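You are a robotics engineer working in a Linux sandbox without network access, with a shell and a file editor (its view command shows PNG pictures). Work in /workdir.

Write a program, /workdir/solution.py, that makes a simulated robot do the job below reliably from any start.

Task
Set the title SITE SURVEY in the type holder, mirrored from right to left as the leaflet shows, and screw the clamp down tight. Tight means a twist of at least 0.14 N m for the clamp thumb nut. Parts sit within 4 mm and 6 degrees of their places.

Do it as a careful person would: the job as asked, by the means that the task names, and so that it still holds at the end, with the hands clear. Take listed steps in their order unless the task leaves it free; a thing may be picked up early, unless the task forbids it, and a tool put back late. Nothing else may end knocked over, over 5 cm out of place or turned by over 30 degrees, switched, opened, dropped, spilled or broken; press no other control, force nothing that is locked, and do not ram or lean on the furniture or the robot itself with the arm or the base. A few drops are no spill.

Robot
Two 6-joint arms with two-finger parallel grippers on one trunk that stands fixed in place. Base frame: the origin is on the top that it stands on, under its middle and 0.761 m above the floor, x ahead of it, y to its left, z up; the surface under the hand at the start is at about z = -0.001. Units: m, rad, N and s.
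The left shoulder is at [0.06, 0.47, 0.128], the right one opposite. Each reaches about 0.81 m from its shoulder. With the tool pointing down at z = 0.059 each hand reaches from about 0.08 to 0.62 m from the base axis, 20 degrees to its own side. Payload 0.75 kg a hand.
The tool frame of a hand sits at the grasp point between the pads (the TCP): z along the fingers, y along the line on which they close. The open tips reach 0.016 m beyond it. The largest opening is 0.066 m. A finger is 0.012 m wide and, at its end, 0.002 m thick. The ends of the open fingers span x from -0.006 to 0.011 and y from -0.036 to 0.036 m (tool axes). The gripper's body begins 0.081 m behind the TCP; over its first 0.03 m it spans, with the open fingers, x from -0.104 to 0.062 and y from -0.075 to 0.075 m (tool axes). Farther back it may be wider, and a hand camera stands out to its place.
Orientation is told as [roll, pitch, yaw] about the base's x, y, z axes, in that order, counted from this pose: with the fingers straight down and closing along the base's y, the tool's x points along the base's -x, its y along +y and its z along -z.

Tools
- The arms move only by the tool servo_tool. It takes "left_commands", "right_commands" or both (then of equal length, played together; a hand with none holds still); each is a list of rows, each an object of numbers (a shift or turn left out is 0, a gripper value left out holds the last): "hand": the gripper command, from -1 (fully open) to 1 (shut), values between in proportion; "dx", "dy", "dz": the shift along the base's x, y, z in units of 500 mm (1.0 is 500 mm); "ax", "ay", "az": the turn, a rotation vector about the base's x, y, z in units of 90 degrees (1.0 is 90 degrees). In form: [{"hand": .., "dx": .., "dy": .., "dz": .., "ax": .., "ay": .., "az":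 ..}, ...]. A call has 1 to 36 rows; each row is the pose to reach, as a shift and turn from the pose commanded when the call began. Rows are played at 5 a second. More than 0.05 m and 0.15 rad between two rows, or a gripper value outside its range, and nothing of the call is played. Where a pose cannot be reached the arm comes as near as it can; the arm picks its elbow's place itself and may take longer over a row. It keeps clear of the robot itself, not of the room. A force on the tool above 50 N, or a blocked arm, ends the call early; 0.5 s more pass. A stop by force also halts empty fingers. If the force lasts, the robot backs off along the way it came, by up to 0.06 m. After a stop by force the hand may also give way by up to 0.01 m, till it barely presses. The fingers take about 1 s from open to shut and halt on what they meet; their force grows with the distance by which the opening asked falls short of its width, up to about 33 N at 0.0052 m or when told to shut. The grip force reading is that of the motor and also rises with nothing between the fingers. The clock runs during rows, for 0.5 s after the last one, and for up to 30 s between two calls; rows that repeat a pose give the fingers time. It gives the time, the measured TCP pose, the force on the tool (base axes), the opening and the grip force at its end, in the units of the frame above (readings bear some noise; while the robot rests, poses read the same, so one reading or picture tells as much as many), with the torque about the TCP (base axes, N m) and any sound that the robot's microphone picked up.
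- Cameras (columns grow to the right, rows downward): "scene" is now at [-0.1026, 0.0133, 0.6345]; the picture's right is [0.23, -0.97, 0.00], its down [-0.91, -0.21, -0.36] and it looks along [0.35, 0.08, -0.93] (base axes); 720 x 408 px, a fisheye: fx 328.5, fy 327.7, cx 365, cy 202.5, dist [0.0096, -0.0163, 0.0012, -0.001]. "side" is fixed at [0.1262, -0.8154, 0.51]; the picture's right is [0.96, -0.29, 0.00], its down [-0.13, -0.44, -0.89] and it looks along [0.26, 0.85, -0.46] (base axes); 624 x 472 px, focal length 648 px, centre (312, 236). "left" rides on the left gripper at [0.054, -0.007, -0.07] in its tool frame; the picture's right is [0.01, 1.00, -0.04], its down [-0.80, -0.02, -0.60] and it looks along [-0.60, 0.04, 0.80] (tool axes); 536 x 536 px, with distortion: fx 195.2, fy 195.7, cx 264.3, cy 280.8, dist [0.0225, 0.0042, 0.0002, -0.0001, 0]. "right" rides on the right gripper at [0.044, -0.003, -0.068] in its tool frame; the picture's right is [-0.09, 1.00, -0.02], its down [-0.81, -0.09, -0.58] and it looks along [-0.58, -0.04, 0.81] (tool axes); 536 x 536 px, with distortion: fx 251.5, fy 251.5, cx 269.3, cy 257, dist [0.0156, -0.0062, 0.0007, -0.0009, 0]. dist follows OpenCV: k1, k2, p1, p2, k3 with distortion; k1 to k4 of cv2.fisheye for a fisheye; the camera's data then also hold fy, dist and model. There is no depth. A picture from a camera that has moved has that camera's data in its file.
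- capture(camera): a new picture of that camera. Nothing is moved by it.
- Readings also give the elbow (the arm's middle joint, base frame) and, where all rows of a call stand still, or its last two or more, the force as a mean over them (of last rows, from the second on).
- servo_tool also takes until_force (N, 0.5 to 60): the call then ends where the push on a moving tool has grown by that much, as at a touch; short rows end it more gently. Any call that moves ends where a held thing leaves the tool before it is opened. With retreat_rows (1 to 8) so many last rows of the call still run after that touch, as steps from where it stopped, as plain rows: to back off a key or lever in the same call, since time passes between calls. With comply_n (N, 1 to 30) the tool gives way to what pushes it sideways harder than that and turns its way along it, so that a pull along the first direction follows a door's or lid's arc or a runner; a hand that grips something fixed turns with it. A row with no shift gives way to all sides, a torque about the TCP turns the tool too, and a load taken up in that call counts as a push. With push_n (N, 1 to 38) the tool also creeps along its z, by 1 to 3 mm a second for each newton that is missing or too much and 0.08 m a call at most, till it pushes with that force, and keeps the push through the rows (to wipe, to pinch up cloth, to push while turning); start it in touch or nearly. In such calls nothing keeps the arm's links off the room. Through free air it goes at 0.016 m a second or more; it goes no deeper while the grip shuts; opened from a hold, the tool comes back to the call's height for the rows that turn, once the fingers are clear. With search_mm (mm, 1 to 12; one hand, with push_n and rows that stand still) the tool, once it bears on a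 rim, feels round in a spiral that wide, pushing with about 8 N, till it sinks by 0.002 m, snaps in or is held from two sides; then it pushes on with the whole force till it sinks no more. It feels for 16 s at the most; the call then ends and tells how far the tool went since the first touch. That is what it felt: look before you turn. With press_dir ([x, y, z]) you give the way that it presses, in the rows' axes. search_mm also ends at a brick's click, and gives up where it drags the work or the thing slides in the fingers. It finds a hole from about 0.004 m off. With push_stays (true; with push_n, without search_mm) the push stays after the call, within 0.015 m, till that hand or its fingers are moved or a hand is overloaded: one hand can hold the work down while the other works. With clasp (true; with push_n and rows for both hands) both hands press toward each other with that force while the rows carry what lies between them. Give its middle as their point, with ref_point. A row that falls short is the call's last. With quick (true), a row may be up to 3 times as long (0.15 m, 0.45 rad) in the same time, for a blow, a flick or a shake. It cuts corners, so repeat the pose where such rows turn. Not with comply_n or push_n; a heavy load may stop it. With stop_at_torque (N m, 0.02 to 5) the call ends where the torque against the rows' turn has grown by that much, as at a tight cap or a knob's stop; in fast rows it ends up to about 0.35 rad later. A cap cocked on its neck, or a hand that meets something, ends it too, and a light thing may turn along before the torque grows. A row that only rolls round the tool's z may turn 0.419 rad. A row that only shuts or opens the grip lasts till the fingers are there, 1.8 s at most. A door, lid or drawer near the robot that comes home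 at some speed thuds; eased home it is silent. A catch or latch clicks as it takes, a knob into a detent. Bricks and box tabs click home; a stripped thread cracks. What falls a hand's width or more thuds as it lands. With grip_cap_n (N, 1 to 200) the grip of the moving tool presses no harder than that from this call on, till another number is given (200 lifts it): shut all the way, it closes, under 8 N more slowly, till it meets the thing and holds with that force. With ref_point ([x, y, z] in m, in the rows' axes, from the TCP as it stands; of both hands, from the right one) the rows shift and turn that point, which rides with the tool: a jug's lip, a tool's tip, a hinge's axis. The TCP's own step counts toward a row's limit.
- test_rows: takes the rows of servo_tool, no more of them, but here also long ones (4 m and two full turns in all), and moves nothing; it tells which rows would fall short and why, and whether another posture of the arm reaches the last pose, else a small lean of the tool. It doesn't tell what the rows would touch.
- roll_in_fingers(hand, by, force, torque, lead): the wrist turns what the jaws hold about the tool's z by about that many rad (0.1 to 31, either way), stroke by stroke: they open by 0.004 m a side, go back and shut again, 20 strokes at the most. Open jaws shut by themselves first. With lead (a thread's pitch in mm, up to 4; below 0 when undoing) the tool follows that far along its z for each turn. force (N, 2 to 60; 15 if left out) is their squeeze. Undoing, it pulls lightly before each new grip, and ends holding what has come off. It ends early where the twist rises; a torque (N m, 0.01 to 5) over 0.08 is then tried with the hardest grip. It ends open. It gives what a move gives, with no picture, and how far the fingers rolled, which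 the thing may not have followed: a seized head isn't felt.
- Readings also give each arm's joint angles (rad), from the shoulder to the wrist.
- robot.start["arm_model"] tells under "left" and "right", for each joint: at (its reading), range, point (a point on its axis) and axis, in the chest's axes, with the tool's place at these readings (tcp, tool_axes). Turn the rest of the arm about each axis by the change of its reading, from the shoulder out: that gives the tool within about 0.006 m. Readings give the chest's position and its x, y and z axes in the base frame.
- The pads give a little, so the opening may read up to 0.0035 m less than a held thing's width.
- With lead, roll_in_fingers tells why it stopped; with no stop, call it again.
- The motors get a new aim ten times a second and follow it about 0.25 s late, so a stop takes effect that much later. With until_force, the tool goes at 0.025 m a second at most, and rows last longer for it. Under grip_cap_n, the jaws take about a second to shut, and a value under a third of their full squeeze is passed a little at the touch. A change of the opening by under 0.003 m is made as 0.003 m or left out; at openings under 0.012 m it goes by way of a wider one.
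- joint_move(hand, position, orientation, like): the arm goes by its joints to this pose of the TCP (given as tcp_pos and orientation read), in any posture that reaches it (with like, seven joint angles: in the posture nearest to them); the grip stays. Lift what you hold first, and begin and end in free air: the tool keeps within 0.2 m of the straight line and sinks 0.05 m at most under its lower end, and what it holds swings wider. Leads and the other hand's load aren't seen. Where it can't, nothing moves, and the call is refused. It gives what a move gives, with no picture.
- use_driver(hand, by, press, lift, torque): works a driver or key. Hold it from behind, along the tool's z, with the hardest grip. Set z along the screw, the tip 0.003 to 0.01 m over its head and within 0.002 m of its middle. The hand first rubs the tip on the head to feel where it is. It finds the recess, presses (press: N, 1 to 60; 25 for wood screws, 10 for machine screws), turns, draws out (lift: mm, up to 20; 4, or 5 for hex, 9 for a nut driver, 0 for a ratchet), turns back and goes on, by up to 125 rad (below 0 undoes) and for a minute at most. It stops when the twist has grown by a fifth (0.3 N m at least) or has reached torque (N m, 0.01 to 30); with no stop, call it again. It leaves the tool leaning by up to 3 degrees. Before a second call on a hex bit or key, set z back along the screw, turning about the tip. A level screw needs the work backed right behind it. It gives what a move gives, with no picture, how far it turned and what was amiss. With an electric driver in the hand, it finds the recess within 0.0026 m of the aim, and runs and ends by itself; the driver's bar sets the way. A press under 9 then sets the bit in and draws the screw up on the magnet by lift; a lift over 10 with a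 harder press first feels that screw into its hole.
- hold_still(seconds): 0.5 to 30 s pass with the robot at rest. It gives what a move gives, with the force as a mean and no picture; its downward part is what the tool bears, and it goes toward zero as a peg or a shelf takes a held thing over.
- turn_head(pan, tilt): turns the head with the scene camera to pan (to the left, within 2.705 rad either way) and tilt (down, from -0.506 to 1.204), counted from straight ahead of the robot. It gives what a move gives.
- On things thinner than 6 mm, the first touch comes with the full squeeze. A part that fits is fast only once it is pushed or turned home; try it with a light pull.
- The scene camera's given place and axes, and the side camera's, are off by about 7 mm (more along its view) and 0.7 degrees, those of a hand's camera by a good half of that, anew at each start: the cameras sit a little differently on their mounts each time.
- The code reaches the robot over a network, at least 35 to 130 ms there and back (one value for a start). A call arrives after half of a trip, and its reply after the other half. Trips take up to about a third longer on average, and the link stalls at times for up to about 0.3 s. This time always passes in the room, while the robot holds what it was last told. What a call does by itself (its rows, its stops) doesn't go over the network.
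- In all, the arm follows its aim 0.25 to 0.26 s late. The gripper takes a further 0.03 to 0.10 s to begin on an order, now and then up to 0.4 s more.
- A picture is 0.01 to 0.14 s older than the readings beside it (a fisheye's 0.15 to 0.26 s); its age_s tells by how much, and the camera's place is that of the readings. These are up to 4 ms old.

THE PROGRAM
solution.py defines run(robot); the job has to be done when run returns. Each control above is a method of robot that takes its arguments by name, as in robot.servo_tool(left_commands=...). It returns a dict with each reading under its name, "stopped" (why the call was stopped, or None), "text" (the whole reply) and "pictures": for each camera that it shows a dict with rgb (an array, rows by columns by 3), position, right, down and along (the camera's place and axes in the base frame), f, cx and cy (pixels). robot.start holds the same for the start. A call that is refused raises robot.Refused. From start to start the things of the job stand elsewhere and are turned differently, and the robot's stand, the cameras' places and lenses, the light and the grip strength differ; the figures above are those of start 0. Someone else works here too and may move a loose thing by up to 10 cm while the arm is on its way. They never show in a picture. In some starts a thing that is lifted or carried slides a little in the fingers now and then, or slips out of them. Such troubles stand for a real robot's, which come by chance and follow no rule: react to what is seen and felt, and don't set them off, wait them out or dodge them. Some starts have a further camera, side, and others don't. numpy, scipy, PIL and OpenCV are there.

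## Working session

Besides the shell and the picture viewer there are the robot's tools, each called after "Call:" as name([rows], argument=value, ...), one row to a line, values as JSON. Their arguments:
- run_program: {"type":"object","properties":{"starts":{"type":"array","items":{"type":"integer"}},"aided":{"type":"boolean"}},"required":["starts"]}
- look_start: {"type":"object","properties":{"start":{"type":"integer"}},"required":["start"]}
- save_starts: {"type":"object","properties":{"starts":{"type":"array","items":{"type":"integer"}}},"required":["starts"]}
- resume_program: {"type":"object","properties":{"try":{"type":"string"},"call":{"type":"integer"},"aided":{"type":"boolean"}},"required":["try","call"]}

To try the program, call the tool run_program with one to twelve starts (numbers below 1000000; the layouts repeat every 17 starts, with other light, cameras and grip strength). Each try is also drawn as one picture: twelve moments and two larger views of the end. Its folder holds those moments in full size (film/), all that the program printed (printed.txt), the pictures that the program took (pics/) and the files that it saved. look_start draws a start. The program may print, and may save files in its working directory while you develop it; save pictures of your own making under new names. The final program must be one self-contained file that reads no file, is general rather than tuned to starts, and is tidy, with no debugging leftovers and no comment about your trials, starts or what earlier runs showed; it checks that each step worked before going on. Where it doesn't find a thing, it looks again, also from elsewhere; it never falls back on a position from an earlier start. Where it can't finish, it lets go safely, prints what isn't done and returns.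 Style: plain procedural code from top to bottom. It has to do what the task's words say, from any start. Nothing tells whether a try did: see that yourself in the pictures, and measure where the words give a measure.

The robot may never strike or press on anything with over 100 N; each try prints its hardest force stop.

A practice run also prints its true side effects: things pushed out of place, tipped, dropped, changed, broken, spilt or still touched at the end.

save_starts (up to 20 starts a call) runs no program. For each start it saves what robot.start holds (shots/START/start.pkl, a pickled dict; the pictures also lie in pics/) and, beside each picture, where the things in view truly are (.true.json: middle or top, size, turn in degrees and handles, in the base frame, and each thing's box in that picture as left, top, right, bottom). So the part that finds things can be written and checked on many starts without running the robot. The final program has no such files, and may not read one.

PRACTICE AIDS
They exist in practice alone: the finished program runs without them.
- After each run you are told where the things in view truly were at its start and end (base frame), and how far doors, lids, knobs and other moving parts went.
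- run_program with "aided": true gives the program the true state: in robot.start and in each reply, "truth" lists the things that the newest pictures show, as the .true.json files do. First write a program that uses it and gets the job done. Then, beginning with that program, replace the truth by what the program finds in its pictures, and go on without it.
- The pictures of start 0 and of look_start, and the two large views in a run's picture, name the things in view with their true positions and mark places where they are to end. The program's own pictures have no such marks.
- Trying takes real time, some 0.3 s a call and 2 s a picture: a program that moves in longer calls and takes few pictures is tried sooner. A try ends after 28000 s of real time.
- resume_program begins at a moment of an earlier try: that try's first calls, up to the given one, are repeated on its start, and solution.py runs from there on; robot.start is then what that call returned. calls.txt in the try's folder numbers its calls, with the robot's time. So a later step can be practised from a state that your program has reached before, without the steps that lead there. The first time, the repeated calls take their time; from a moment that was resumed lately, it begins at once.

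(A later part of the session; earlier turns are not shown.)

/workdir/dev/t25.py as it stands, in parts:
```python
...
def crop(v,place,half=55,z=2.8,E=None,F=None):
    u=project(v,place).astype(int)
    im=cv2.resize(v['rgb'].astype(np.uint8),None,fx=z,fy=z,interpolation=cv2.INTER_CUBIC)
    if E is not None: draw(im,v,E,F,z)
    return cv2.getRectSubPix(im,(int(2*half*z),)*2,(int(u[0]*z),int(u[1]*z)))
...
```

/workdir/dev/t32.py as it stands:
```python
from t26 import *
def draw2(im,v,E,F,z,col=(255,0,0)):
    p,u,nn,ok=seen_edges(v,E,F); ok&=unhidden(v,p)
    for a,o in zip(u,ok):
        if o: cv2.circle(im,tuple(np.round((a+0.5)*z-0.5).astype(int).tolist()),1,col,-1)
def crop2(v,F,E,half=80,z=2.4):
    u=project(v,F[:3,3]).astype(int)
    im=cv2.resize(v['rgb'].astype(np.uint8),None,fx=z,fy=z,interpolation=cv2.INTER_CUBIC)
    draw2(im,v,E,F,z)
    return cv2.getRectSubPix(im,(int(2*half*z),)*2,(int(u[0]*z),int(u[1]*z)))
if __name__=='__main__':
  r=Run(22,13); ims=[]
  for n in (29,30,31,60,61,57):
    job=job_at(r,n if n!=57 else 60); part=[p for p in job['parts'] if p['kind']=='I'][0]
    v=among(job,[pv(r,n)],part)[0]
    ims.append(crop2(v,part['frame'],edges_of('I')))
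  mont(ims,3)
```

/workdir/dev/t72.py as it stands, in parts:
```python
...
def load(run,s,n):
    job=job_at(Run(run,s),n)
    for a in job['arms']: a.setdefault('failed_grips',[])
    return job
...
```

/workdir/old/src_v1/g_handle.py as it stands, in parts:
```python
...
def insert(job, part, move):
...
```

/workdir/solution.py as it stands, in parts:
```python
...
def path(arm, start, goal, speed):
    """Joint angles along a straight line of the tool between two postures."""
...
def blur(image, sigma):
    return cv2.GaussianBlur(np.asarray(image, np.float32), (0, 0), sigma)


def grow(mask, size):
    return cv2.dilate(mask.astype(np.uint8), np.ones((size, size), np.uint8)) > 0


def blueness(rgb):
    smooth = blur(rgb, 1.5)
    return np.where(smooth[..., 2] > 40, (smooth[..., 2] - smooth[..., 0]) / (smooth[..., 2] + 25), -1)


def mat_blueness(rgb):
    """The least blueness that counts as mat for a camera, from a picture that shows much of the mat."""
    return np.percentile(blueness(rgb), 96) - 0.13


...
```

```bash
cd /workdir && sed -n 1440,1900p solution.py
```

```text
def in_fingers(tool, shift, pitch):
    """How a held part may move: it slides between the pads and pivots about the line they close on."""
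    axes = tool[:3, :3].T
    return np.block([[axes * [[shift / 2], [0.3], [shift]], 0 * axes], [0 * axes, axes * [[0.01], [pitch], [0.01]]]])


def pick_up(job, move):
    """Grips a part, anew if the hand sinks or rises while the fingers close, and notes how it sits in
    them. Till then the grip counts as failed."""
    arm, part, scale = move['arm'], move['part'], move['arm']['cal'][SCALE]
    force, tolerance = (FULL_FORCE, 1.0) if part['kind'] == BAR else (GRIP_FORCE, 1.7)
    arm['failed_grips'].append(part['frame'] @ move['grip'])
    travel(arm, part['frame'] @ move['grip'], move['opening'] * scale)
    relocate(job, arm, part, 4)
    go(arm, shifted(part['frame'] @ move['grip'], 1.5 * EZ), speed=20)
    for attempt in range(5):
        if attempt:
            relax(arm, move['opening'] * scale)
        relocate(job, arm, part, 2)
        settle(arm, part['frame'] @ move['grip'], (0.9, 0.9, 0.6 * tolerance))
        relax(arm, 0, grip_cap_n=force)
        if abs(offset(tool_pose(arm), part['frame'] @ move['grip'])[2]) < tolerance + 0.1 * attempt:
            break
    if not -4.5 < arm['gap'] / scale - move['width'] < 1.5:
        raise Mishap('the fingers did not close on the part %r' % part['kind'])
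    view = look(arm)
    frames, freedom = frames_around(part['frame'], lattice([2, 2, 0], 1)), FREELY * [0.3, 0.3, 0.03, 0.03, 0.03, 0.1]
    frame, share = search(among(job, [view], part), part_edges(part), frames, freedom, 2)
    if share < 0.3:
        raise Mishap('the part %r is not seen between the fingers' % part['kind'])
    arm['failed_grips'].pop()
    arm['held'] = {'part': part, 'seat': inverse(view['tool']) @ frame, 'gap': arm['gap'], 'share': share,
                   'origin': frame, 'edges': part_edges(part)}


def check_hold(job, arm):
    """Looks how the part sits in the fingers now. Gives the view."""
    held, part = arm['held'], arm['held']['part']
    view, = among(job, [look(arm)], part)
    tool = view['tool']
    part['frame'] = tool @ held['seat']
    if arm['gap'] < held['gap'] - 5:
        raise Mishap('the part %r slipped out of the fingers' % part['kind'])
    frame, share = fit([view], held['edges'], part['frame'], in_fingers(tool, 0.5, 0.015), (1.5, 1, 0.6))
    if share < 0.8 * held['share']:
        frames = np.array([tool @ pose(shift + TIP_Z * EZ, turn(pitch * EY)) @ pose(-TIP_Z * EZ) @ held['seat']
                           for shift in lattice([8, 0, 8], 1) for pitch in np.radians(np.arange(-24, 25, 4))])
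        slid = search([view], held['edges'], frames, in_fingers(tool, 3, 0.1), 5)
        if slid[1] > max(share + 0.12, 0.55):
            frame, share = slid
    if share < 0.3:
        raise Mishap('the part %r has shifted in the fingers' % part['kind'])
    part['frame'], held['seat'] = frame, inverse(tool) @ frame
    return view


def carrying(arm, frame):
    """The tool pose that brings the held part to this frame."""
    return frame @ inverse(arm['held']['seat'])


def held_frame(arm):
    return tool_pose(arm) @ arm['held']['seat']


def let_go(arm, wider):
    play(arm, [arm['aim']], gap=arm['gap'] + wider)
    arm['held'] = None
    go(arm, raised(arm, tool_pose(arm)), speed=15)


def put_down(job, arm, goal):
    part = arm['held']['part']
    travel(arm, carrying(arm, goal))
    check_hold(job, arm)
    go(arm, carrying(arm, shifted(goal, 8 * EZ)), speed=20)
    check_hold(job, arm)
    go(arm, carrying(arm, shifted(goal, -1 * EZ)), speed=4, free=False)
    for _ in range(3):
        if held_frame(arm)[2, 3] > goal[2, 3] + 0.6:
            nudge(arm, carrying(arm, shifted(goal, -1 * EZ)), free=False)
    part['frame'] = pose(np.r_[held_frame(arm)[:2, 3], goal[2, 3]], goal[:3, :3])
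    let_go(arm, 10)
    relocate(job, arm, part, 4, (np.eye(4), HALF_TURN))


def drag_clear(job, part):
    """Presses the shut fingers on a part and draws it to where it has most room."""
    body = apply(part['frame'], lattice([1, 1, 1], 0.25) * SIZES[part['kind']] / 2)

    def room(way):
        swept = np.linspace(body + 4 * way, body + 16 * way, 4)
        spaces = np.min([distance_to(*box, swept) for box in obstacles(job, part)[2:]], 0)
        return np.minimum(spaces, 15).mean() + 5 * min(spaces.min(), -1)

    way = max((turn(yaw * EZ) @ EY for yaw in np.radians(np.arange(0, 360, 15))), key=room)
    top = top_of(part['kind'], part['frame'])
    arm = nearest_arm(job, top)
    tool = min((grip_on(arm, closing, -EZ, top) for closing in (way, -way)), key=lambda tool: strain(arm, tool))
    travel(arm, tool, 4)
    go(arm, shifted(tool, 5 * EZ), speed=15)
    go(arm, shifted(tool, -6 * EZ), shifted(tool, 20 * way - 6 * EZ), speed=3, free=False)
    go(arm, raised(arm, tool_pose(arm)), speed=15)


def shift_part(job, part, move):
    if not move:
        drag_clear(job, part)
        raise Mishap('the part %r had to be dragged clear' % part['kind'])
    pick_up(job, move)
    put_down(job, move['arm'], move['goal'])


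def fetch(job, options):
    """Picks up the next part by one of these options, after standing it up or bringing it into reach."""
    kind = ORDER[len(job['mounted'])]
    parts = [part for part in job['parts'] if part['kind'] == kind]
    parts = [part for part in parts if over_holder(job, part['frame'][:3, 3])] or parts
    if not parts:
        raise Mishap('the part %r was not found' % kind)
    for _ in range(7):
        moves = [move for move in (best_move(job, part, options) for part in parts) if move]
        if moves:
            move = min(moves, key=lambda move: move['cost'])
            pick_up(job, move)
            return move['arm'], move['goal']
        part = min(parts, key=lambda part: tilt_of(part['frame']))
        shift_part(job, part, staging_move(job, part, options))
    raise Mishap('the part %r could not be brought into reach' % kind)


# ---------------------------------------------------------------- the title

def seat_of(index):
    """Where a part belongs in the holder's frame. The title runs from right to left."""
    size = SIZES[ORDER[index]]
    if ORDER[index] == NUT:
        return pose([STUD_X, (-1) ** index * STUD_Y, FLOOR + SIZES[BAR][2] + size[2] / 2])
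    if ORDER[index] == BAR:
        return pose([STUD_X - BORE_X, 0, FLOOR + size[2] / 2])
    edge = sum(SIZES[kind][1] for kind in TITLE[:index]) - CHANNEL_END
    return pose([WALL_X, edge, FLOOR] + size * [-0.5, 0.5, 0.5])


def is_seated(job, arm, part=None):
    """Looks from two sides whether the next part sits in its place, and if so counts it as mounted."""
    kind, seat = ORDER[len(job['mounted'])], seat_of(len(job['mounted']))
    way, most = {BAR: (EZ, 1.5), NUT: (EZ, 9)}.get(kind, (EY, 5))
    place = apply(job['holder'], seat[:3, 3])
    yaws = {BAR: (-1.5, 1.5), NUT: (-0.8, 0), SPACER: (-2, -0.6)}.get(kind, (-1.5, -0.6))
    views = [look_from(job, arm, place + (kind == BAR) * 50 * yaw * EY, yaw) for yaw in yaws]
    refit_holder(job, views)
    home = job['holder'] @ seat
    frames = frames_around(home, np.outer(np.arange(-2, most + 6, 0.5), way))
    freedom = np.diag(np.r_[0.2 + 5 * way, [0.005] * 3])
    frame, share = search(among(job, views, part), edges_of(kind, True), frames, freedom, 2)
    slack = offset(home, frame)[:3] @ way
    if share < 0.45 or not -2.5 < slack < most or kind in GLYPHS and glyph_likeness(views, kind, frame) < 0.7:
        return False
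    job['parts'] = [other for other in job['parts'] if other is not part]
    job['mounted'].append(shifted(seat, slack * way))
    return True


def set_piece(job):
    """Lowers the next piece into the channel and pushes it against the wall and the row. The last
    one first packs the row to make room for itself."""
    count = len(job['mounted'])
    slack = max(job['mounted'][-1][1, 3] - seat_of(count - 1)[1, 3], 0) if count else 0
    arm, slot = fetch(job, setting_options(job, TITLE[count], job['holder'] @ seat_of(count)))
    part, seat, side = arm['held']['part'], inverse(job['holder']) @ slot, slack + 5

    def beside(x, y, z):
        return carrying(arm, job['holder'] @ shifted(seat, [x, y, z]))

    def height():
        return held_frame(arm)[2, 3] - slot[2, 3]

    travel(arm, beside(-2.5, side, 30))
    check_hold(job, arm)
    settle(arm, beside(-2.5, side, 30), (1.5, 1.5, 4))
    for low_enough in (1.5, 1.5, 2.0, 2.6):
        go(arm, beside(-2.5, side, 14), speed=10)
        refit_holder(job, [check_hold(job, arm)])
        if count == len(TITLE) - 1:
            go(arm, beside(-2.5, -2, 14), speed=3, free=False)
            side = 1
        settle(arm, beside(-2.5, side, 14), (1, max(side / 3, 0.7), 3))
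        go(arm, beside(-2.5, side, 4), beside(2, side, 2.5), speed=3, free=False)
        if height() < 7.5:
            go(arm, beside(2, side, -2), speed=3, free=False)
        if height() < low_enough:
            break
    else:
        raise Mishap('the piece %r did not go into the channel' % part['kind'])
    go(arm, beside(1, -2.5, -1), speed=3, free=False)
    part['frame'] = slot
    let_go(arm, 7.5)
    if not is_seated(job, arm, part):
        raise Mishap('the piece %r does not stand in its place' % part['kind'])


def proofread(job):
    """Reads the whole row. From a letter that does not show onward, the pieces no longer count as set."""
    places = apply(job['holder'], [(WALL_X / 2, y, FLOOR) for y in (55, 0, -55)])
    wrong = unreadable(job, [look_from(job, nearest_arm(job, place), place, 0) for place in places])
    if wrong:
        job['parts'] += known_parts(job)[len(job['parts']) + wrong[0]:]
        del job['mounted'][wrong[0]:]
        raise Mishap('the title does not read as it should')


# ---------------------------------------------------------------- the clamp

STROKE_END = 2.6
TIGHT_TWIST = 0.26


def over_stud(job, axes):
    """The frame in which the next part, turned like this, just touches the studs' tips."""
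    count = len(job['mounted'])
    tips = pose([STUD_X, seat_of(count)[1, 3], STUD_TOP], axes)
    return job['holder'] @ tips @ pose(-bore_mouths(ORDER[count]).mean(0))


def lower_onto_stud(job, arm, axes, depth):
    """Lines the held part up with the studs and lowers it till they reach this far into it. Where it
    bears on their tips, it feels round for the way in."""
    part = arm['held']['part']

    def sunk(frame):
        return STUD_TOP - apply(frame, bore_mouths(part['kind']))[:, 2].max()

    travel(arm, carrying(arm, over_stud(job, axes)), height=52)
    check_hold(job, arm)
    for attempt in range(5):
        go(arm, carrying(arm, shifted(over_stud(job, axes), 6 * EZ)), speed=10)
        refit_holder(job, [check_hold(job, arm)])
        entry, reached = over_stud(job, axes), 0
        settle(arm, carrying(arm, shifted(entry, 3 * EZ)), (0.5, 0.5, 1.5))
        for step in range(8):
            aside = 1.5 * (step > 2 and reached < 1.2) * turn((1.3 * step + 2.4 * attempt) * EZ) @ EX
            deeper = min(step + 1, 4) + np.clip(reached, 0, depth - 2)
            nudge(arm, carrying(arm, shifted(entry, aside - deeper * EZ)), free=False)
            reached = sunk(held_frame(arm))
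            if reached > depth:
                break
        check_hold(job, arm)
        if sunk(part['frame']) > depth - 0.8 and tilt_of(inverse(entry) @ part['frame']) < 0.13:
            return
    raise Mishap('the part %r did not go onto the stud' % part['kind'])


def lay_bar(job):
    """Lays the bar over both studs, with its nose toward the type. The nose is tipped up, so that
    the studs are well in before the finger behind it meets the type; then the bar slides down them."""
    tipped = turn(-0.13 * EY)
    arm, _ = fetch(job, bar_options(job, shifted(over_stud(job, tipped), 3 * EZ)))
    part = arm['held']['part']
    lower_onto_stud(job, arm, tipped, 2.4)
    part['frame'] = job['holder'] @ seat_of(len(job['mounted']))
    let_go(arm, 5)
    if not is_seated(job, arm, part):
        raise Mishap('the bar does not lie flat on the holder')


def start_nut(job):
    """Puts a nut on its stud and starts it on the thread."""
    arm, goal = fetch(job, nut_options(job, over_stud(job, np.eye(3))))
    part, axes = arm['held']['part'], goal[:3, :3]
    lower_onto_stud(job, arm, axes, 4)
    turning = [over_stud(job, turn(-0.125 * step * EZ) @ axes) for step in range(12)]
    go(arm, *[carrying(arm, shifted(frame, -7.5 * EZ)) for frame in turning], free=False)
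    relax(arm)
    let_go(arm, 9)
    if not is_seated(job, arm, part):
        raise Mishap('the nut does not sit on its stud')


def around_nut(arm, nut, roll):
    """The tool pose that has the nut in the middle of the pads and the wrist over the stud. The roll
    of the last joint counts clockwise."""
    grip = grip_on(arm, EY, unit(np.array([np.mean(TIP_X), 0, -HAND - TIP_Z])), 4 * EZ)
    return nut @ pose(axes=turn(-(roll + arm['side'] * joints_for(arm, nut @ grip)[5]) * EZ)) @ grip


def roll_to(arm, nut, roll):
    """Rolls the hand round the nut. Gives the twist that it reads then, the joint's friction included."""
    now = -arm['side'] * arm['q'][5]
    rolls = np.linspace(now, roll, int(abs(roll - now) / 0.4) + 2)[1:]
    play(arm, [aim_for(arm, joints_for(arm, around_nut(arm, nut, each)), np.zeros(6)) for each in rolls], quick=True)
    return arm['reply'][arm['name'] + '_torque'][2]


def nut_on_stud(job, arm):
    """The frame of the nut that was put on last, from a new picture."""
    frames = frames_around(job['holder'] @ shifted(seat_of(len(job['mounted']) - 1), 5 * EZ), lattice([1, 1, 7], 1))
    nut, share = search([look(arm)], edges_of(NUT), frames, FREELY[:3] * [0.1, 0.1, 1, 0, 0, 0], 2)
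    if share < 0.45:
        job['mounted'].pop()
        raise Mishap('the nut is not seen on its stud')
    return nut


def twist_nut(arm, nut, friction):
    """One stroke in short steps, which ends when the nut holds. Gives the twist on the nut at its end."""
    roll, twist, resisted = -STROKE_END, 0, 0
    while roll < STROKE_END - 0.2 and twist < TIGHT_TWIST and resisted < 6:
        roll += 0.1 if twist > 0.08 else 0.3
        twist = roll_to(arm, nut, roll) - friction
        resisted += twist > 0.08
    return twist


def tighten_nut(job):
    """Runs the nut down stroke by stroke, near the bar in short steps, till it takes the full twist."""
    seat = seat_of(len(job['mounted']) - 1)
    seated = job['holder'] @ seat
    arm = nearest_arm(job, seated[:3, 3])
    opening = (SIZES[NUT][0] + 9) * arm['cal'][SCALE]
    travel(arm, around_nut(arm, seated, 0), opening)
    above = shifted(seated, tool_pose(arm)[:3, 3] - around_nut(arm, seated, 0)[:3, 3])
    friction = np.median([roll_to(arm, above, roll) for roll in np.arange(1, 6) * 0.3])
    roll_to(arm, above, -STROKE_END)
    go(arm, shifted(around_nut(arm, nut_on_stud(job, arm), -STROKE_END), 2 * EZ), speed=10)
    for _ in range(16):
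        nut, twist = nut_on_stud(job, arm), 0
        height = nut[2, 3] - seated[2, 3]
        settle(arm, around_nut(arm, nut, -STROKE_END), (1.2, 1.2, 1.2))
        relax(arm, 0, grip_cap_n=GRIP_FORCE if height > 2.6 else FULL_FORCE)
        if arm['gap'] < SIZES[NUT][0] * arm['cal'][SCALE] - 4.5:
            raise Mishap('the fingers did not close on the nut')
        if height > 2.6:
            roll_to(arm, shifted(nut, -(2.5 if height > 6 else 1) * EZ), STROKE_END)
        else:
            twist = twist_nut(arm, nut, friction)
        relax(arm, opening)
        if twist >= TIGHT_TWIST:
            go(arm, raised(arm, tool_pose(arm)), speed=15)
            job['mounted'][-1] = seat
            job['tight'] += 1
            return
        roll_to(arm, nut, -STROKE_END)
    raise Mishap('the nut did not come tight')


# ---------------------------------------------------------------- the job

def start_job(robot, job):
    """Parks both arms and finds the mat roughly."""
    arms = [new_arm(robot, name) for name in ('left', 'right')]
    for arm, other in zip(arms, arms[::-1]):
        joint_move(arm, arm['parked'])
        arm.update(other=other, busy=False, held=None, failed_grips=[])
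    origin, yaw, scale = find_mat(robot)
    for arm in arms:
        arm['cal'][ORIGIN], arm['cal'][YAW], arm['cal'][SCALE] = origin, yaw, scale
    job['arms'] = arms


def next_step(job):
    count = len(job['mounted'])
    fallen = [part for part in job['parts'] if over_holder(job, part['frame'][:3, 3])]
    if any(part['kind'] not in ORDER[count:count + 1] for part in fallen):
        uppermost = max(fallen, key=lambda part: part['frame'][2, 3])
        shift_part(job, uppermost, freeing_move(job, uppermost))
    elif count < len(TITLE):
        set_piece(job)
    elif count == len(TITLE):
        proofread(job)
        lay_bar(job)
    elif ORDER[:count].count(NUT) == job['tight']:
        start_nut(job)
    else:
        tighten_nut(job)


def set_aside(job, arm):
    """Puts the held part down on the nearest free spot, the way up that it is."""
    part, frame = arm['held']['part'], held_frame(arm)
    level = turn(np.cross(frame[:3, :3] @ upper_side(frame), EZ)) @ frame[:3, :3]
    height = SIZES[part['kind']] @ np.abs(upper_side(frame)) / 2
    goals = [pose(place + height * EZ, level) for place in free_spots(job, part)]
    if part['kind'] == BAR or not goals:
        goals = [arm['held']['origin']]
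    costs = [strain(arm, carrying(arm, goal)) + np.linalg.norm(goal - frame) / 500 for goal in goals]
    put_down(job, arm, goals[np.argmin(costs)])


def free_hands(job):
    """Lets go safely of what a hand holds and lifts it clear."""
    for arm in job['arms']:
        if arm['busy']:
            note(arm, arm['robot'].hold_still(seconds=0.5))
            if arm['held']:
                arm['held']['part']['frame'] = held_frame(arm)
            if arm['held'] and arm['gap'] > arm['held']['gap'] - 3:
                try:
                    set_aside(job, arm)
                except Mishap as mishap:
                    print('While putting a part aside:', mishap)
            let_go(arm, 8)
            clear = within_reach(arm, raised(arm, tool_pose(arm), 100))
            joint_move(arm, aim_for(arm, joints_for(arm, clear), np.zeros(6)))


def take_bearings(job):
    """Finds all parts. The piece set last may have been knocked, and a missing part may have come
    to rest in its place or have tumbled."""
    places, count = look_around(job), len(job['mounted'])
    if 0 < count <= len(TITLE):
        job['mounted'].pop()
    for index in range(len(job['mounted']), len(ORDER)):
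        place = apply(job['holder'], seat_of(index)[:3, 3])
        near = [part for part in job['parts']
                if part['kind'] == ORDER[index] and over_holder(job, part['frame'][:3, 3])]
        likely = near or index < count or ORDER[index] in missing(job)
        if not (likely and is_seated(job, nearest_arm(job, place), *near[:1])):
            places = [place] * (index < count) + places
            break
    for place in places[:6]:
        if set(missing(job)) - {BAR} and not is_near(place, [part['frame'][:3, 3] for part in job['parts']]):
            inspect(job, place)


def work(robot, job):
    """Does step after step. After a mishap it frees the hands and looks at everything anew."""
    mishaps = []
    while len(mishaps) < 24 and mishaps.count(len(job['mounted']) + job['tight']) < 8:
        try:
            free_hands(job)
            take_bearings(job)
            while job['tight'] < ORDER.count(NUT):
                next_step(job)
            return
        except (Mishap, robot.Refused) as mishap:
            print('Looking again, because', mishap)
            mishaps.append(len(job['mounted']) + job['tight'])
    raise Failure('a step went wrong too often')


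def run(robot):
    job = {'arms': [], 'holder': np.eye(4), 'parts': [], 'unknown': [], 'clutter': [],
           'mounted': [], 'tight': 0, 'surveys': 0}
    try:
        start_job(robot, job)
        work(robot, job)
        print('The title is set and both nuts are tight.')
    except (Failure, robot.Refused) as failure:
        print('Not done, because %s. Not put on: %s. Nuts not tight: %d.'
              % (failure, ORDER[len(job['mounted']):], ORDER.count(NUT) - job['tight']))
    try:
        free_hands(job)
        for arm in job['arms']:
            park(arm)
    except (Failure, robot.Refused) as failure:
        print('The hands could not be brought clear, because', failure)
```

```bash
cd /workdir && ls runs/045_start219 && head -c 600 runs/045_start219/calls.txt && echo && for d in runs/044_* runs/045_*; do echo "$d crack=$(grep -i -c crack $d/calls.txt) thud=$(grep -i -c thud $d/calls.txt) left=$(grep -c 'left the tool' $d/printed.txt) moved=$(grep -c 'no longer' $d/printed.txt) notstand=$(grep -c -E 'not stand|not read' $d/printed.txt) pics=$(ls $d/pics | wc -l)"; done
```

```text
calls.txt
film
film.png
pics
printed.txt
solution.py
1 1.7 s joint_move
2 3.7 s joint_move
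3 5.0 s turn_head
4 6.2 s hold_still
5 6.3 s capture
6 8.6 s servo_tool
7 8.8 s capture
8 10.8 s servo_tool
9 10.9 s capture
10 12.8 s servo_tool
11 13.0 s capture
12 15.1 s servo_tool
13 15.3 s capture
14 17.4 s servo_tool
15 17.6 s capture
16 19.7 s servo_tool
17 19.9 s capture
18 21.8 s servo_tool
19 22.0 s capture
20 24.1 s servo_tool
21 24.3 s capture
22 26.0 s servo_tool
23 26.1 s capture
24 28.1 s servo_tool
25 28.2 s capture
26 32.4 s servo_tool
27 34.7 s servo_tool
28 34.8 s capture
29 36.9 s servo_tool
30 37.0 s capture
31 39.2 s servo_tool
32 39
runs/044_start204 crack=0 thud=0 left=0 moved=1 notstand=0 pics=336
runs/044_start205 crack=0 thud=0 left=0 moved=0 notstand=0 pics=296
runs/044_start206 crack=0 thud=0 left=0 moved=1 notstand=0 pics=376
runs/044_start207 crack=0 thud=0 left=0 moved=1 notstand=1 pics=454
runs/044_start208 crack=0 thud=0 left=1 moved=1 notstand=1 pics=822
runs/044_start209 crack=0 thud=0 left=2 moved=1 notstand=1 pics=594
runs/044_start210 crack=0 thud=0 left=0 moved=0 notstand=0 pics=314
runs/044_start211 crack=0 thud=0 left=1 moved=0 notstand=0 pics=386
runs/045_start212 crack=0 thud=0 left=0 moved=0 notstand=0 pics=298
runs/045_start213 crack=0 thud=0 left=0 moved=0 notstand=0 pics=306
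runs/045_start214 crack=0 thud=0 left=0 moved=1 notstand=0 pics=366
runs/045_start215 crack=0 thud=0 left=2 moved=0 notstand=0 pics=410
runs/045_start216 crack=0 thud=0 left=0 moved=0 notstand=0 pics=304
runs/045_start217 crack=0 thud=0 left=0 moved=1 notstand=0 pics=388
runs/045_start218 crack=0 thud=0 left=0 moved=0 notstand=0 pics=310
runs/045_start219 crack=0 thud=0 left=3 moved=1 notstand=0 pics=548
```

View /workdir/runs/045_start219/film.png

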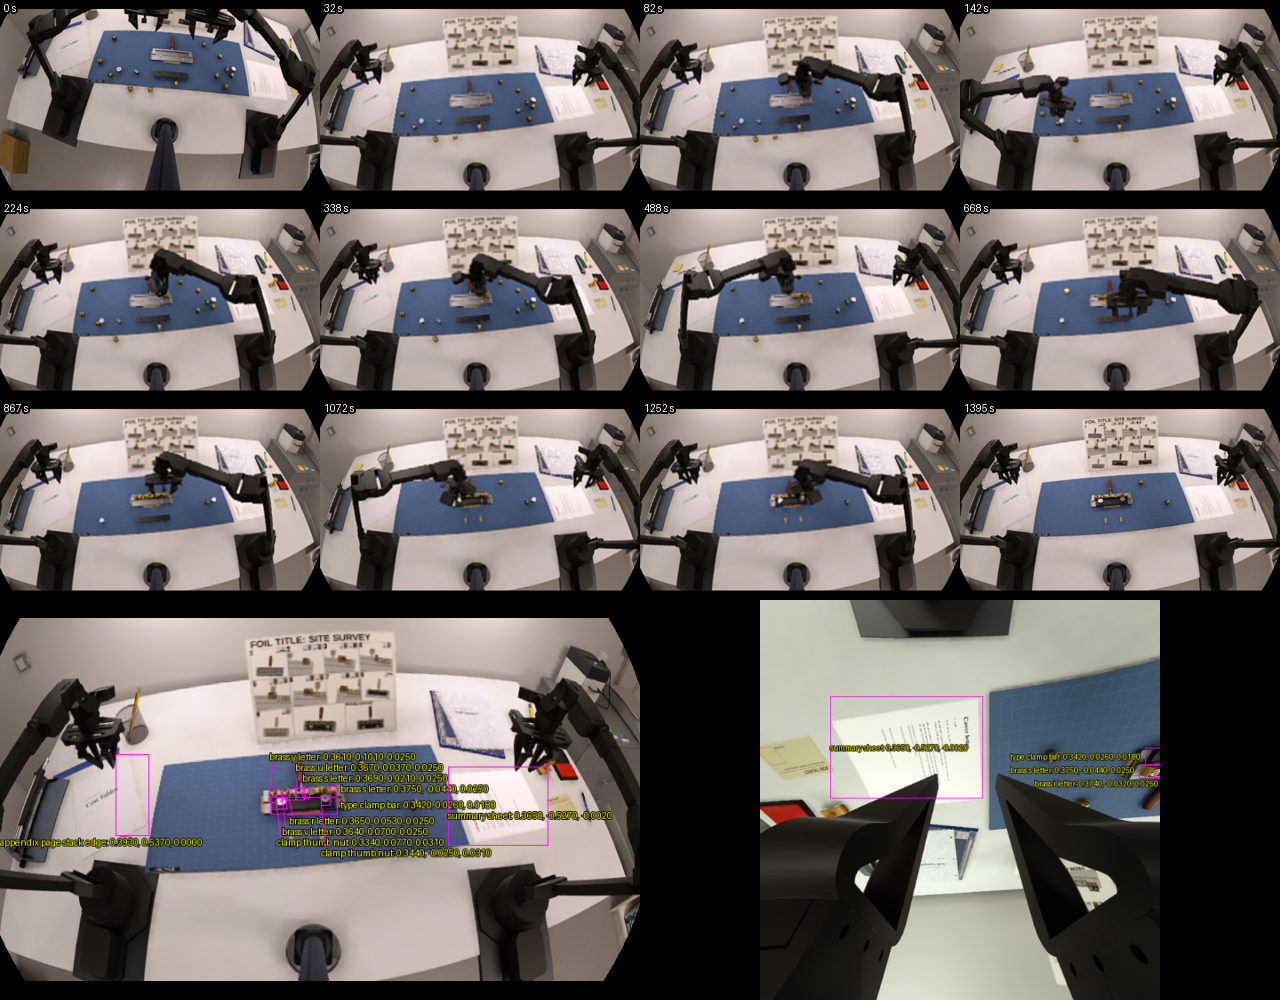

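```bash
cd /workdir && cat > dev/t80.py <<'E'
import sys, json, glob, numpy as np
d=sys.argv[1]; n=int(sys.argv[2])
for f in sorted(glob.glob(d+'/pics/*.json'))[-n:]:
    j=json.load(open(f))
    r=j['right']
    print(f.split('/')[-1][:-5], np.round(1000*np.array(j['position']),1), int(np.degrees(np.arctan2(r[1],r[0]))))
E
python3 dev/t80.py runs/045_start213 44; cat mk.sh mkres.sh; cat src/x_res.py | head -60; ls src
```

```text
360_left [324.5  18.  143.6] 99
364_right [329.  -28.9 140.1] 89
367_left [276.7  49.7 137.8] 10
369_left [276.1  51.8  94.3] 10
376_left [275.6  51.5  94.3] 10
378_left [373.6 -26.2 132.9] -170
380_left [373.2 -24.8 123.9] -169
386_left [372.1 -25.  113.7] -170
390_left [367.2  30.6 141.3] 13
392_left [375.2  18.6 143.7] -174
394_left [428.6 303.2 142.1] -139
396_left [427.1 301.2  99.4] -143
399_left [426.3 299.2  98.8] -146
402_left [320.1  66.3 135.1] 99
404_left [320.2  66.7 132. ] 99
421_left [321.2  66.6 125.9] 99
423_left [318.4  65.7 129.6] 99
429_left [318.6  66.5 120.4] 99
435_left [307.9 122.  143.4] 53
438_left [292.5  62.9 143.8] 99
446_left [380.6  22.7 138.9] -168
448_left [379.9  24.6 123.1] -167
454_left [380.2  24.3 120.8] -167
461_left [380.1  24.1 118.1] -167
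467_left [380.9  24.4 117.6] -167
472_left [380.9  23.7 117.5] -167
478_left [380.8  24.9 116. ] -167
504_left [381.1  24.2 115.7] -167
524_right [370.1   6.8 139.5] -61
526_right [373.1   2.4  96.6] -66
530_right [373.6   4.1  95.6] -65
532_right [331.9 -30.1 132.6] 89
534_right [332.3 -29.  130.6] 88
539_right [332.5 -28.8 119.2] 88
545_right [323.9  24.  139.6] 42
548_right [303.7 -31.7 141.2] 88
556_right [425.6  -8.4 133.3] -71
558_right [423.1  -8.  118.9] -70
564_right [423.5  -7.6 117.9] -71
571_right [423.9  -6.4 118.6] -71
578_right [423.2  -7.3 114.8] -71
585_right [423.2  -7.1 115.9] -71
590_right [423.1  -6.5 116. ] -71
613_right [422.6  -6.5 112.9] -71
#!/bin/bash
# usage: mk.sh main.py  -> builds a debug solution.py
cd /workdir/src; cat [a-m]_*.py debug.py $@ > ../solution.py; python3 -m py_compile ../solution.py
#!/bin/bash
# mkres.sh MAIN RUN START CALL
cd /workdir; ./mk.sh $1; cd dev
python3 - $2 $3 $4 <<'P'
import sys,pickle,base64,zlib
from t32 import *
r=Run(sys.argv[1],sys.argv[2])
c=int(sys.argv[3])
job=pickle.loads(r.D['checkpoints'][c])
if 'first_tones' not in job:
    job['first_tones']=overview([pv(r,n) for n in range(1,21)])[0]
job['first_tones']=(np.round(job['first_tones']*64)/64).astype(np.float32)
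open('/workdir/solution.py','a').write('\nDEBUG_STATE=%r\nDBG["calls"]=%d\n'%(base64.b64encode(zlib.compress(pickle.dumps(job))).decode(),c))
P


DEBUG_next = next_step
def next_step(job):
    if len(job['mounted']) > DBG['goal'] and not job['mounted'] is None: raise Failure('TEST OK')
    DEBUG_next(job)

def run(robot):
    robot = DEBUG_Spy(robot)
    job = DEBUG_resume(robot)
    DBG['goal'] = len(job['mounted'])
    for arm in job['arms']:
        arm.setdefault('failed_grips', [])
        if arm['held']: arm['held'].setdefault('edges', part_edges(arm['held']['part']))
    try:
        work(robot, job)
        print('done')
    except Failure as failure:
        print('Not done:', failure, len(job['mounted']), job['tight'])
        free_hands(job)
    finally:
        DEBUG_end()
    for arm in job['arms']:
        park(arm)
a_geom.py
b_move.py
c_cam.py
d_shape.py
debug.py
e_find.py
f_plan.py
g_handle.py
h_clamp.py
i_main.py
x_collect.py
x_drop.py
x_fric.py
x_gone.py
x_ik.py
x_main.py
x_mast.py
x_res.py
x_scr.py
x_shape.py
x_t1.py
x_t2.py
x_t3.py
z_run.py
```

```bash
cd /workdir && ls runs/045_start213/film && cat > dev/t81.py <<'E'
import sys, glob, numpy as np, cv2
sys.path.insert(0,'/workdir')
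import solution as S
for d in sys.argv[1:]:
    fs=sorted(glob.glob(d+'/film/*.*'))
    ims=[cv2.imread(f) for f in fs]
    keep=[(f,i) for f,i in zip(fs,ims) if i is not None and i.shape==ims[1].shape][1:]
    ref=keep[0][1]
    def mat(im):
        rgb=im[...,::-1]
        return S.blueness(rgb)>S.mat_blueness(ref[...,::-1])
    def hp(im):
        g=np.log(cv2.cvtColor(im,cv2.COLOR_BGR2GRAY).astype(np.float32)+15)
        return S.blur(g,0.8)
    out=[]; w=np.eye(2,3,dtype=np.float32)
    for f,im in keep[1:]:
        dark=S.grow((im.max(2)<60)|(ref.max(2)<60),15)
        m=S.grow(~S.grow(~(mat(ref)&mat(im)),9),17)&~dark
        try:
            _,w=cv2.findTransformECC(hp(ref),hp(im),w,cv2.MOTION_TRANSLATION,(3,50,1e-5),m.astype(np.uint8),1)
            out.append('%s(%.1f,%.1f)'%(f.split('/')[-1].split('.')[0][-6:],w[0,2],w[1,2]))
        except cv2.error: out.append('x')
    print(d[-3:],' '.join(out))
E
python3 dev/t81.py runs/045_start213 runs/044_start209 runs/045_start215 runs/044_start211 runs/045_start212
```

```text
00_0s.png
01_19s.png
02_64s.png
03_94s.png
04_142s.png
05_189s.png
06_261s.png
07_328s.png
08_466s.png
09_575s.png
10_749s.png
11_809s.png
213 02_64s(-0.4,0.3) 03_94s(-0.5,-0.7) 4_142s(0.5,-0.3) 5_189s(1.4,-0.3) 6_261s(0.5,-1.9) 7_328s(1.4,-1.9) 8_466s(2.3,-0.8) 9_575s(3.3,-1.7) 0_749s(3.9,-3.5) 1_809s(2.0,-1.3)
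209 02_91s(0.2,-0.2) 3_131s(0.1,-0.3) 4_186s(0.3,-1.0) 5_321s(-0.4,0.5) 6_455s(0.5,-0.2) 7_699s(1.5,-1.5) 8_836s(0.8,-0.8) 9_990s(1.3,-1.0) _1226s(0.5,-0.8) _1379s(2.4,-0.4)
215 02_74s(-0.1,0.4) 3_133s(0.2,0.6) 4_186s(0.1,-0.0) 5_267s(0.0,0.0) 6_376s(0.0,0.5) 7_517s(0.4,-1.4) 8_690s(0.7,0.5) 9_855s(0.3,0.2) 0_998s(-0.3,0.4) _1109s(0.5,-0.2)
211 02_76s(-0.0,-0.6) 3_100s(-0.1,0.6) 4_145s(0.1,-0.6) 5_216s(0.0,0.1) 6_303s(0.1,0.1) 7_423s(0.0,-0.0) 8_593s(0.1,-0.4) 9_697s(0.2,-0.2) 0_815s(0.0,0.0) 1_953s(-1.6,-0.6)
212 02_64s(-0.3,0.3) 03_97s(-0.2,0.4) 4_126s(-0.2,0.0) 5_185s(-0.5,0.3) 6_239s(-0.1,-0.1) 7_340s(-0.3,0.2) 8_428s(-0.5,0.2) 9_528s(-0.4,-0.1) 0_729s(-0.1,-0.3) 1_792s(-0.2,0.1)
```

```bash
cd /workdir && python3 -c "
from PIL import Image
im=Image.open('runs/045_start213/film.png'); print(im.size)
a=im.crop((150,700,500,900)).resize((1050,600),Image.LANCZOS)
b=Image.open('runs/045_start213/pics/556_right.png')
c=Image.new('RGB',(1050+536,600)); c.paste(a,(0,0)); c.paste(b,(1050,30)); c.save('dev/end213.png')
"; ls shots | head -3; python3 -c "
import json,glob
f=sorted(glob.glob('/workdir/shots/1000/pics/*scene.true.json'))[0]
j=json.load(open(f)); 
t=j if isinstance(j,list) else j.get('things',j)
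print(type(j)); print(json.dumps(t[0] if isinstance(t,list) else t)[:600]); print({k for x in t for k in x} if isinstance(t,list) else '')
"
```

```text
(1280, 1000)
0
1
10
<class 'dict'>
{"name": "brass s letter", "centre": [0.286, -0.07, 0.016], "size": [0.014, 0.02, 0.022], "yaw": -130.0, "tilt": 0, "foot_top_z": [0.005, 0.027], "box": [354, 211, 364, 224]}
{'name', 'tilt', 'foot_top_z', 'box', 'yaw', 'size', 'centre'}
```

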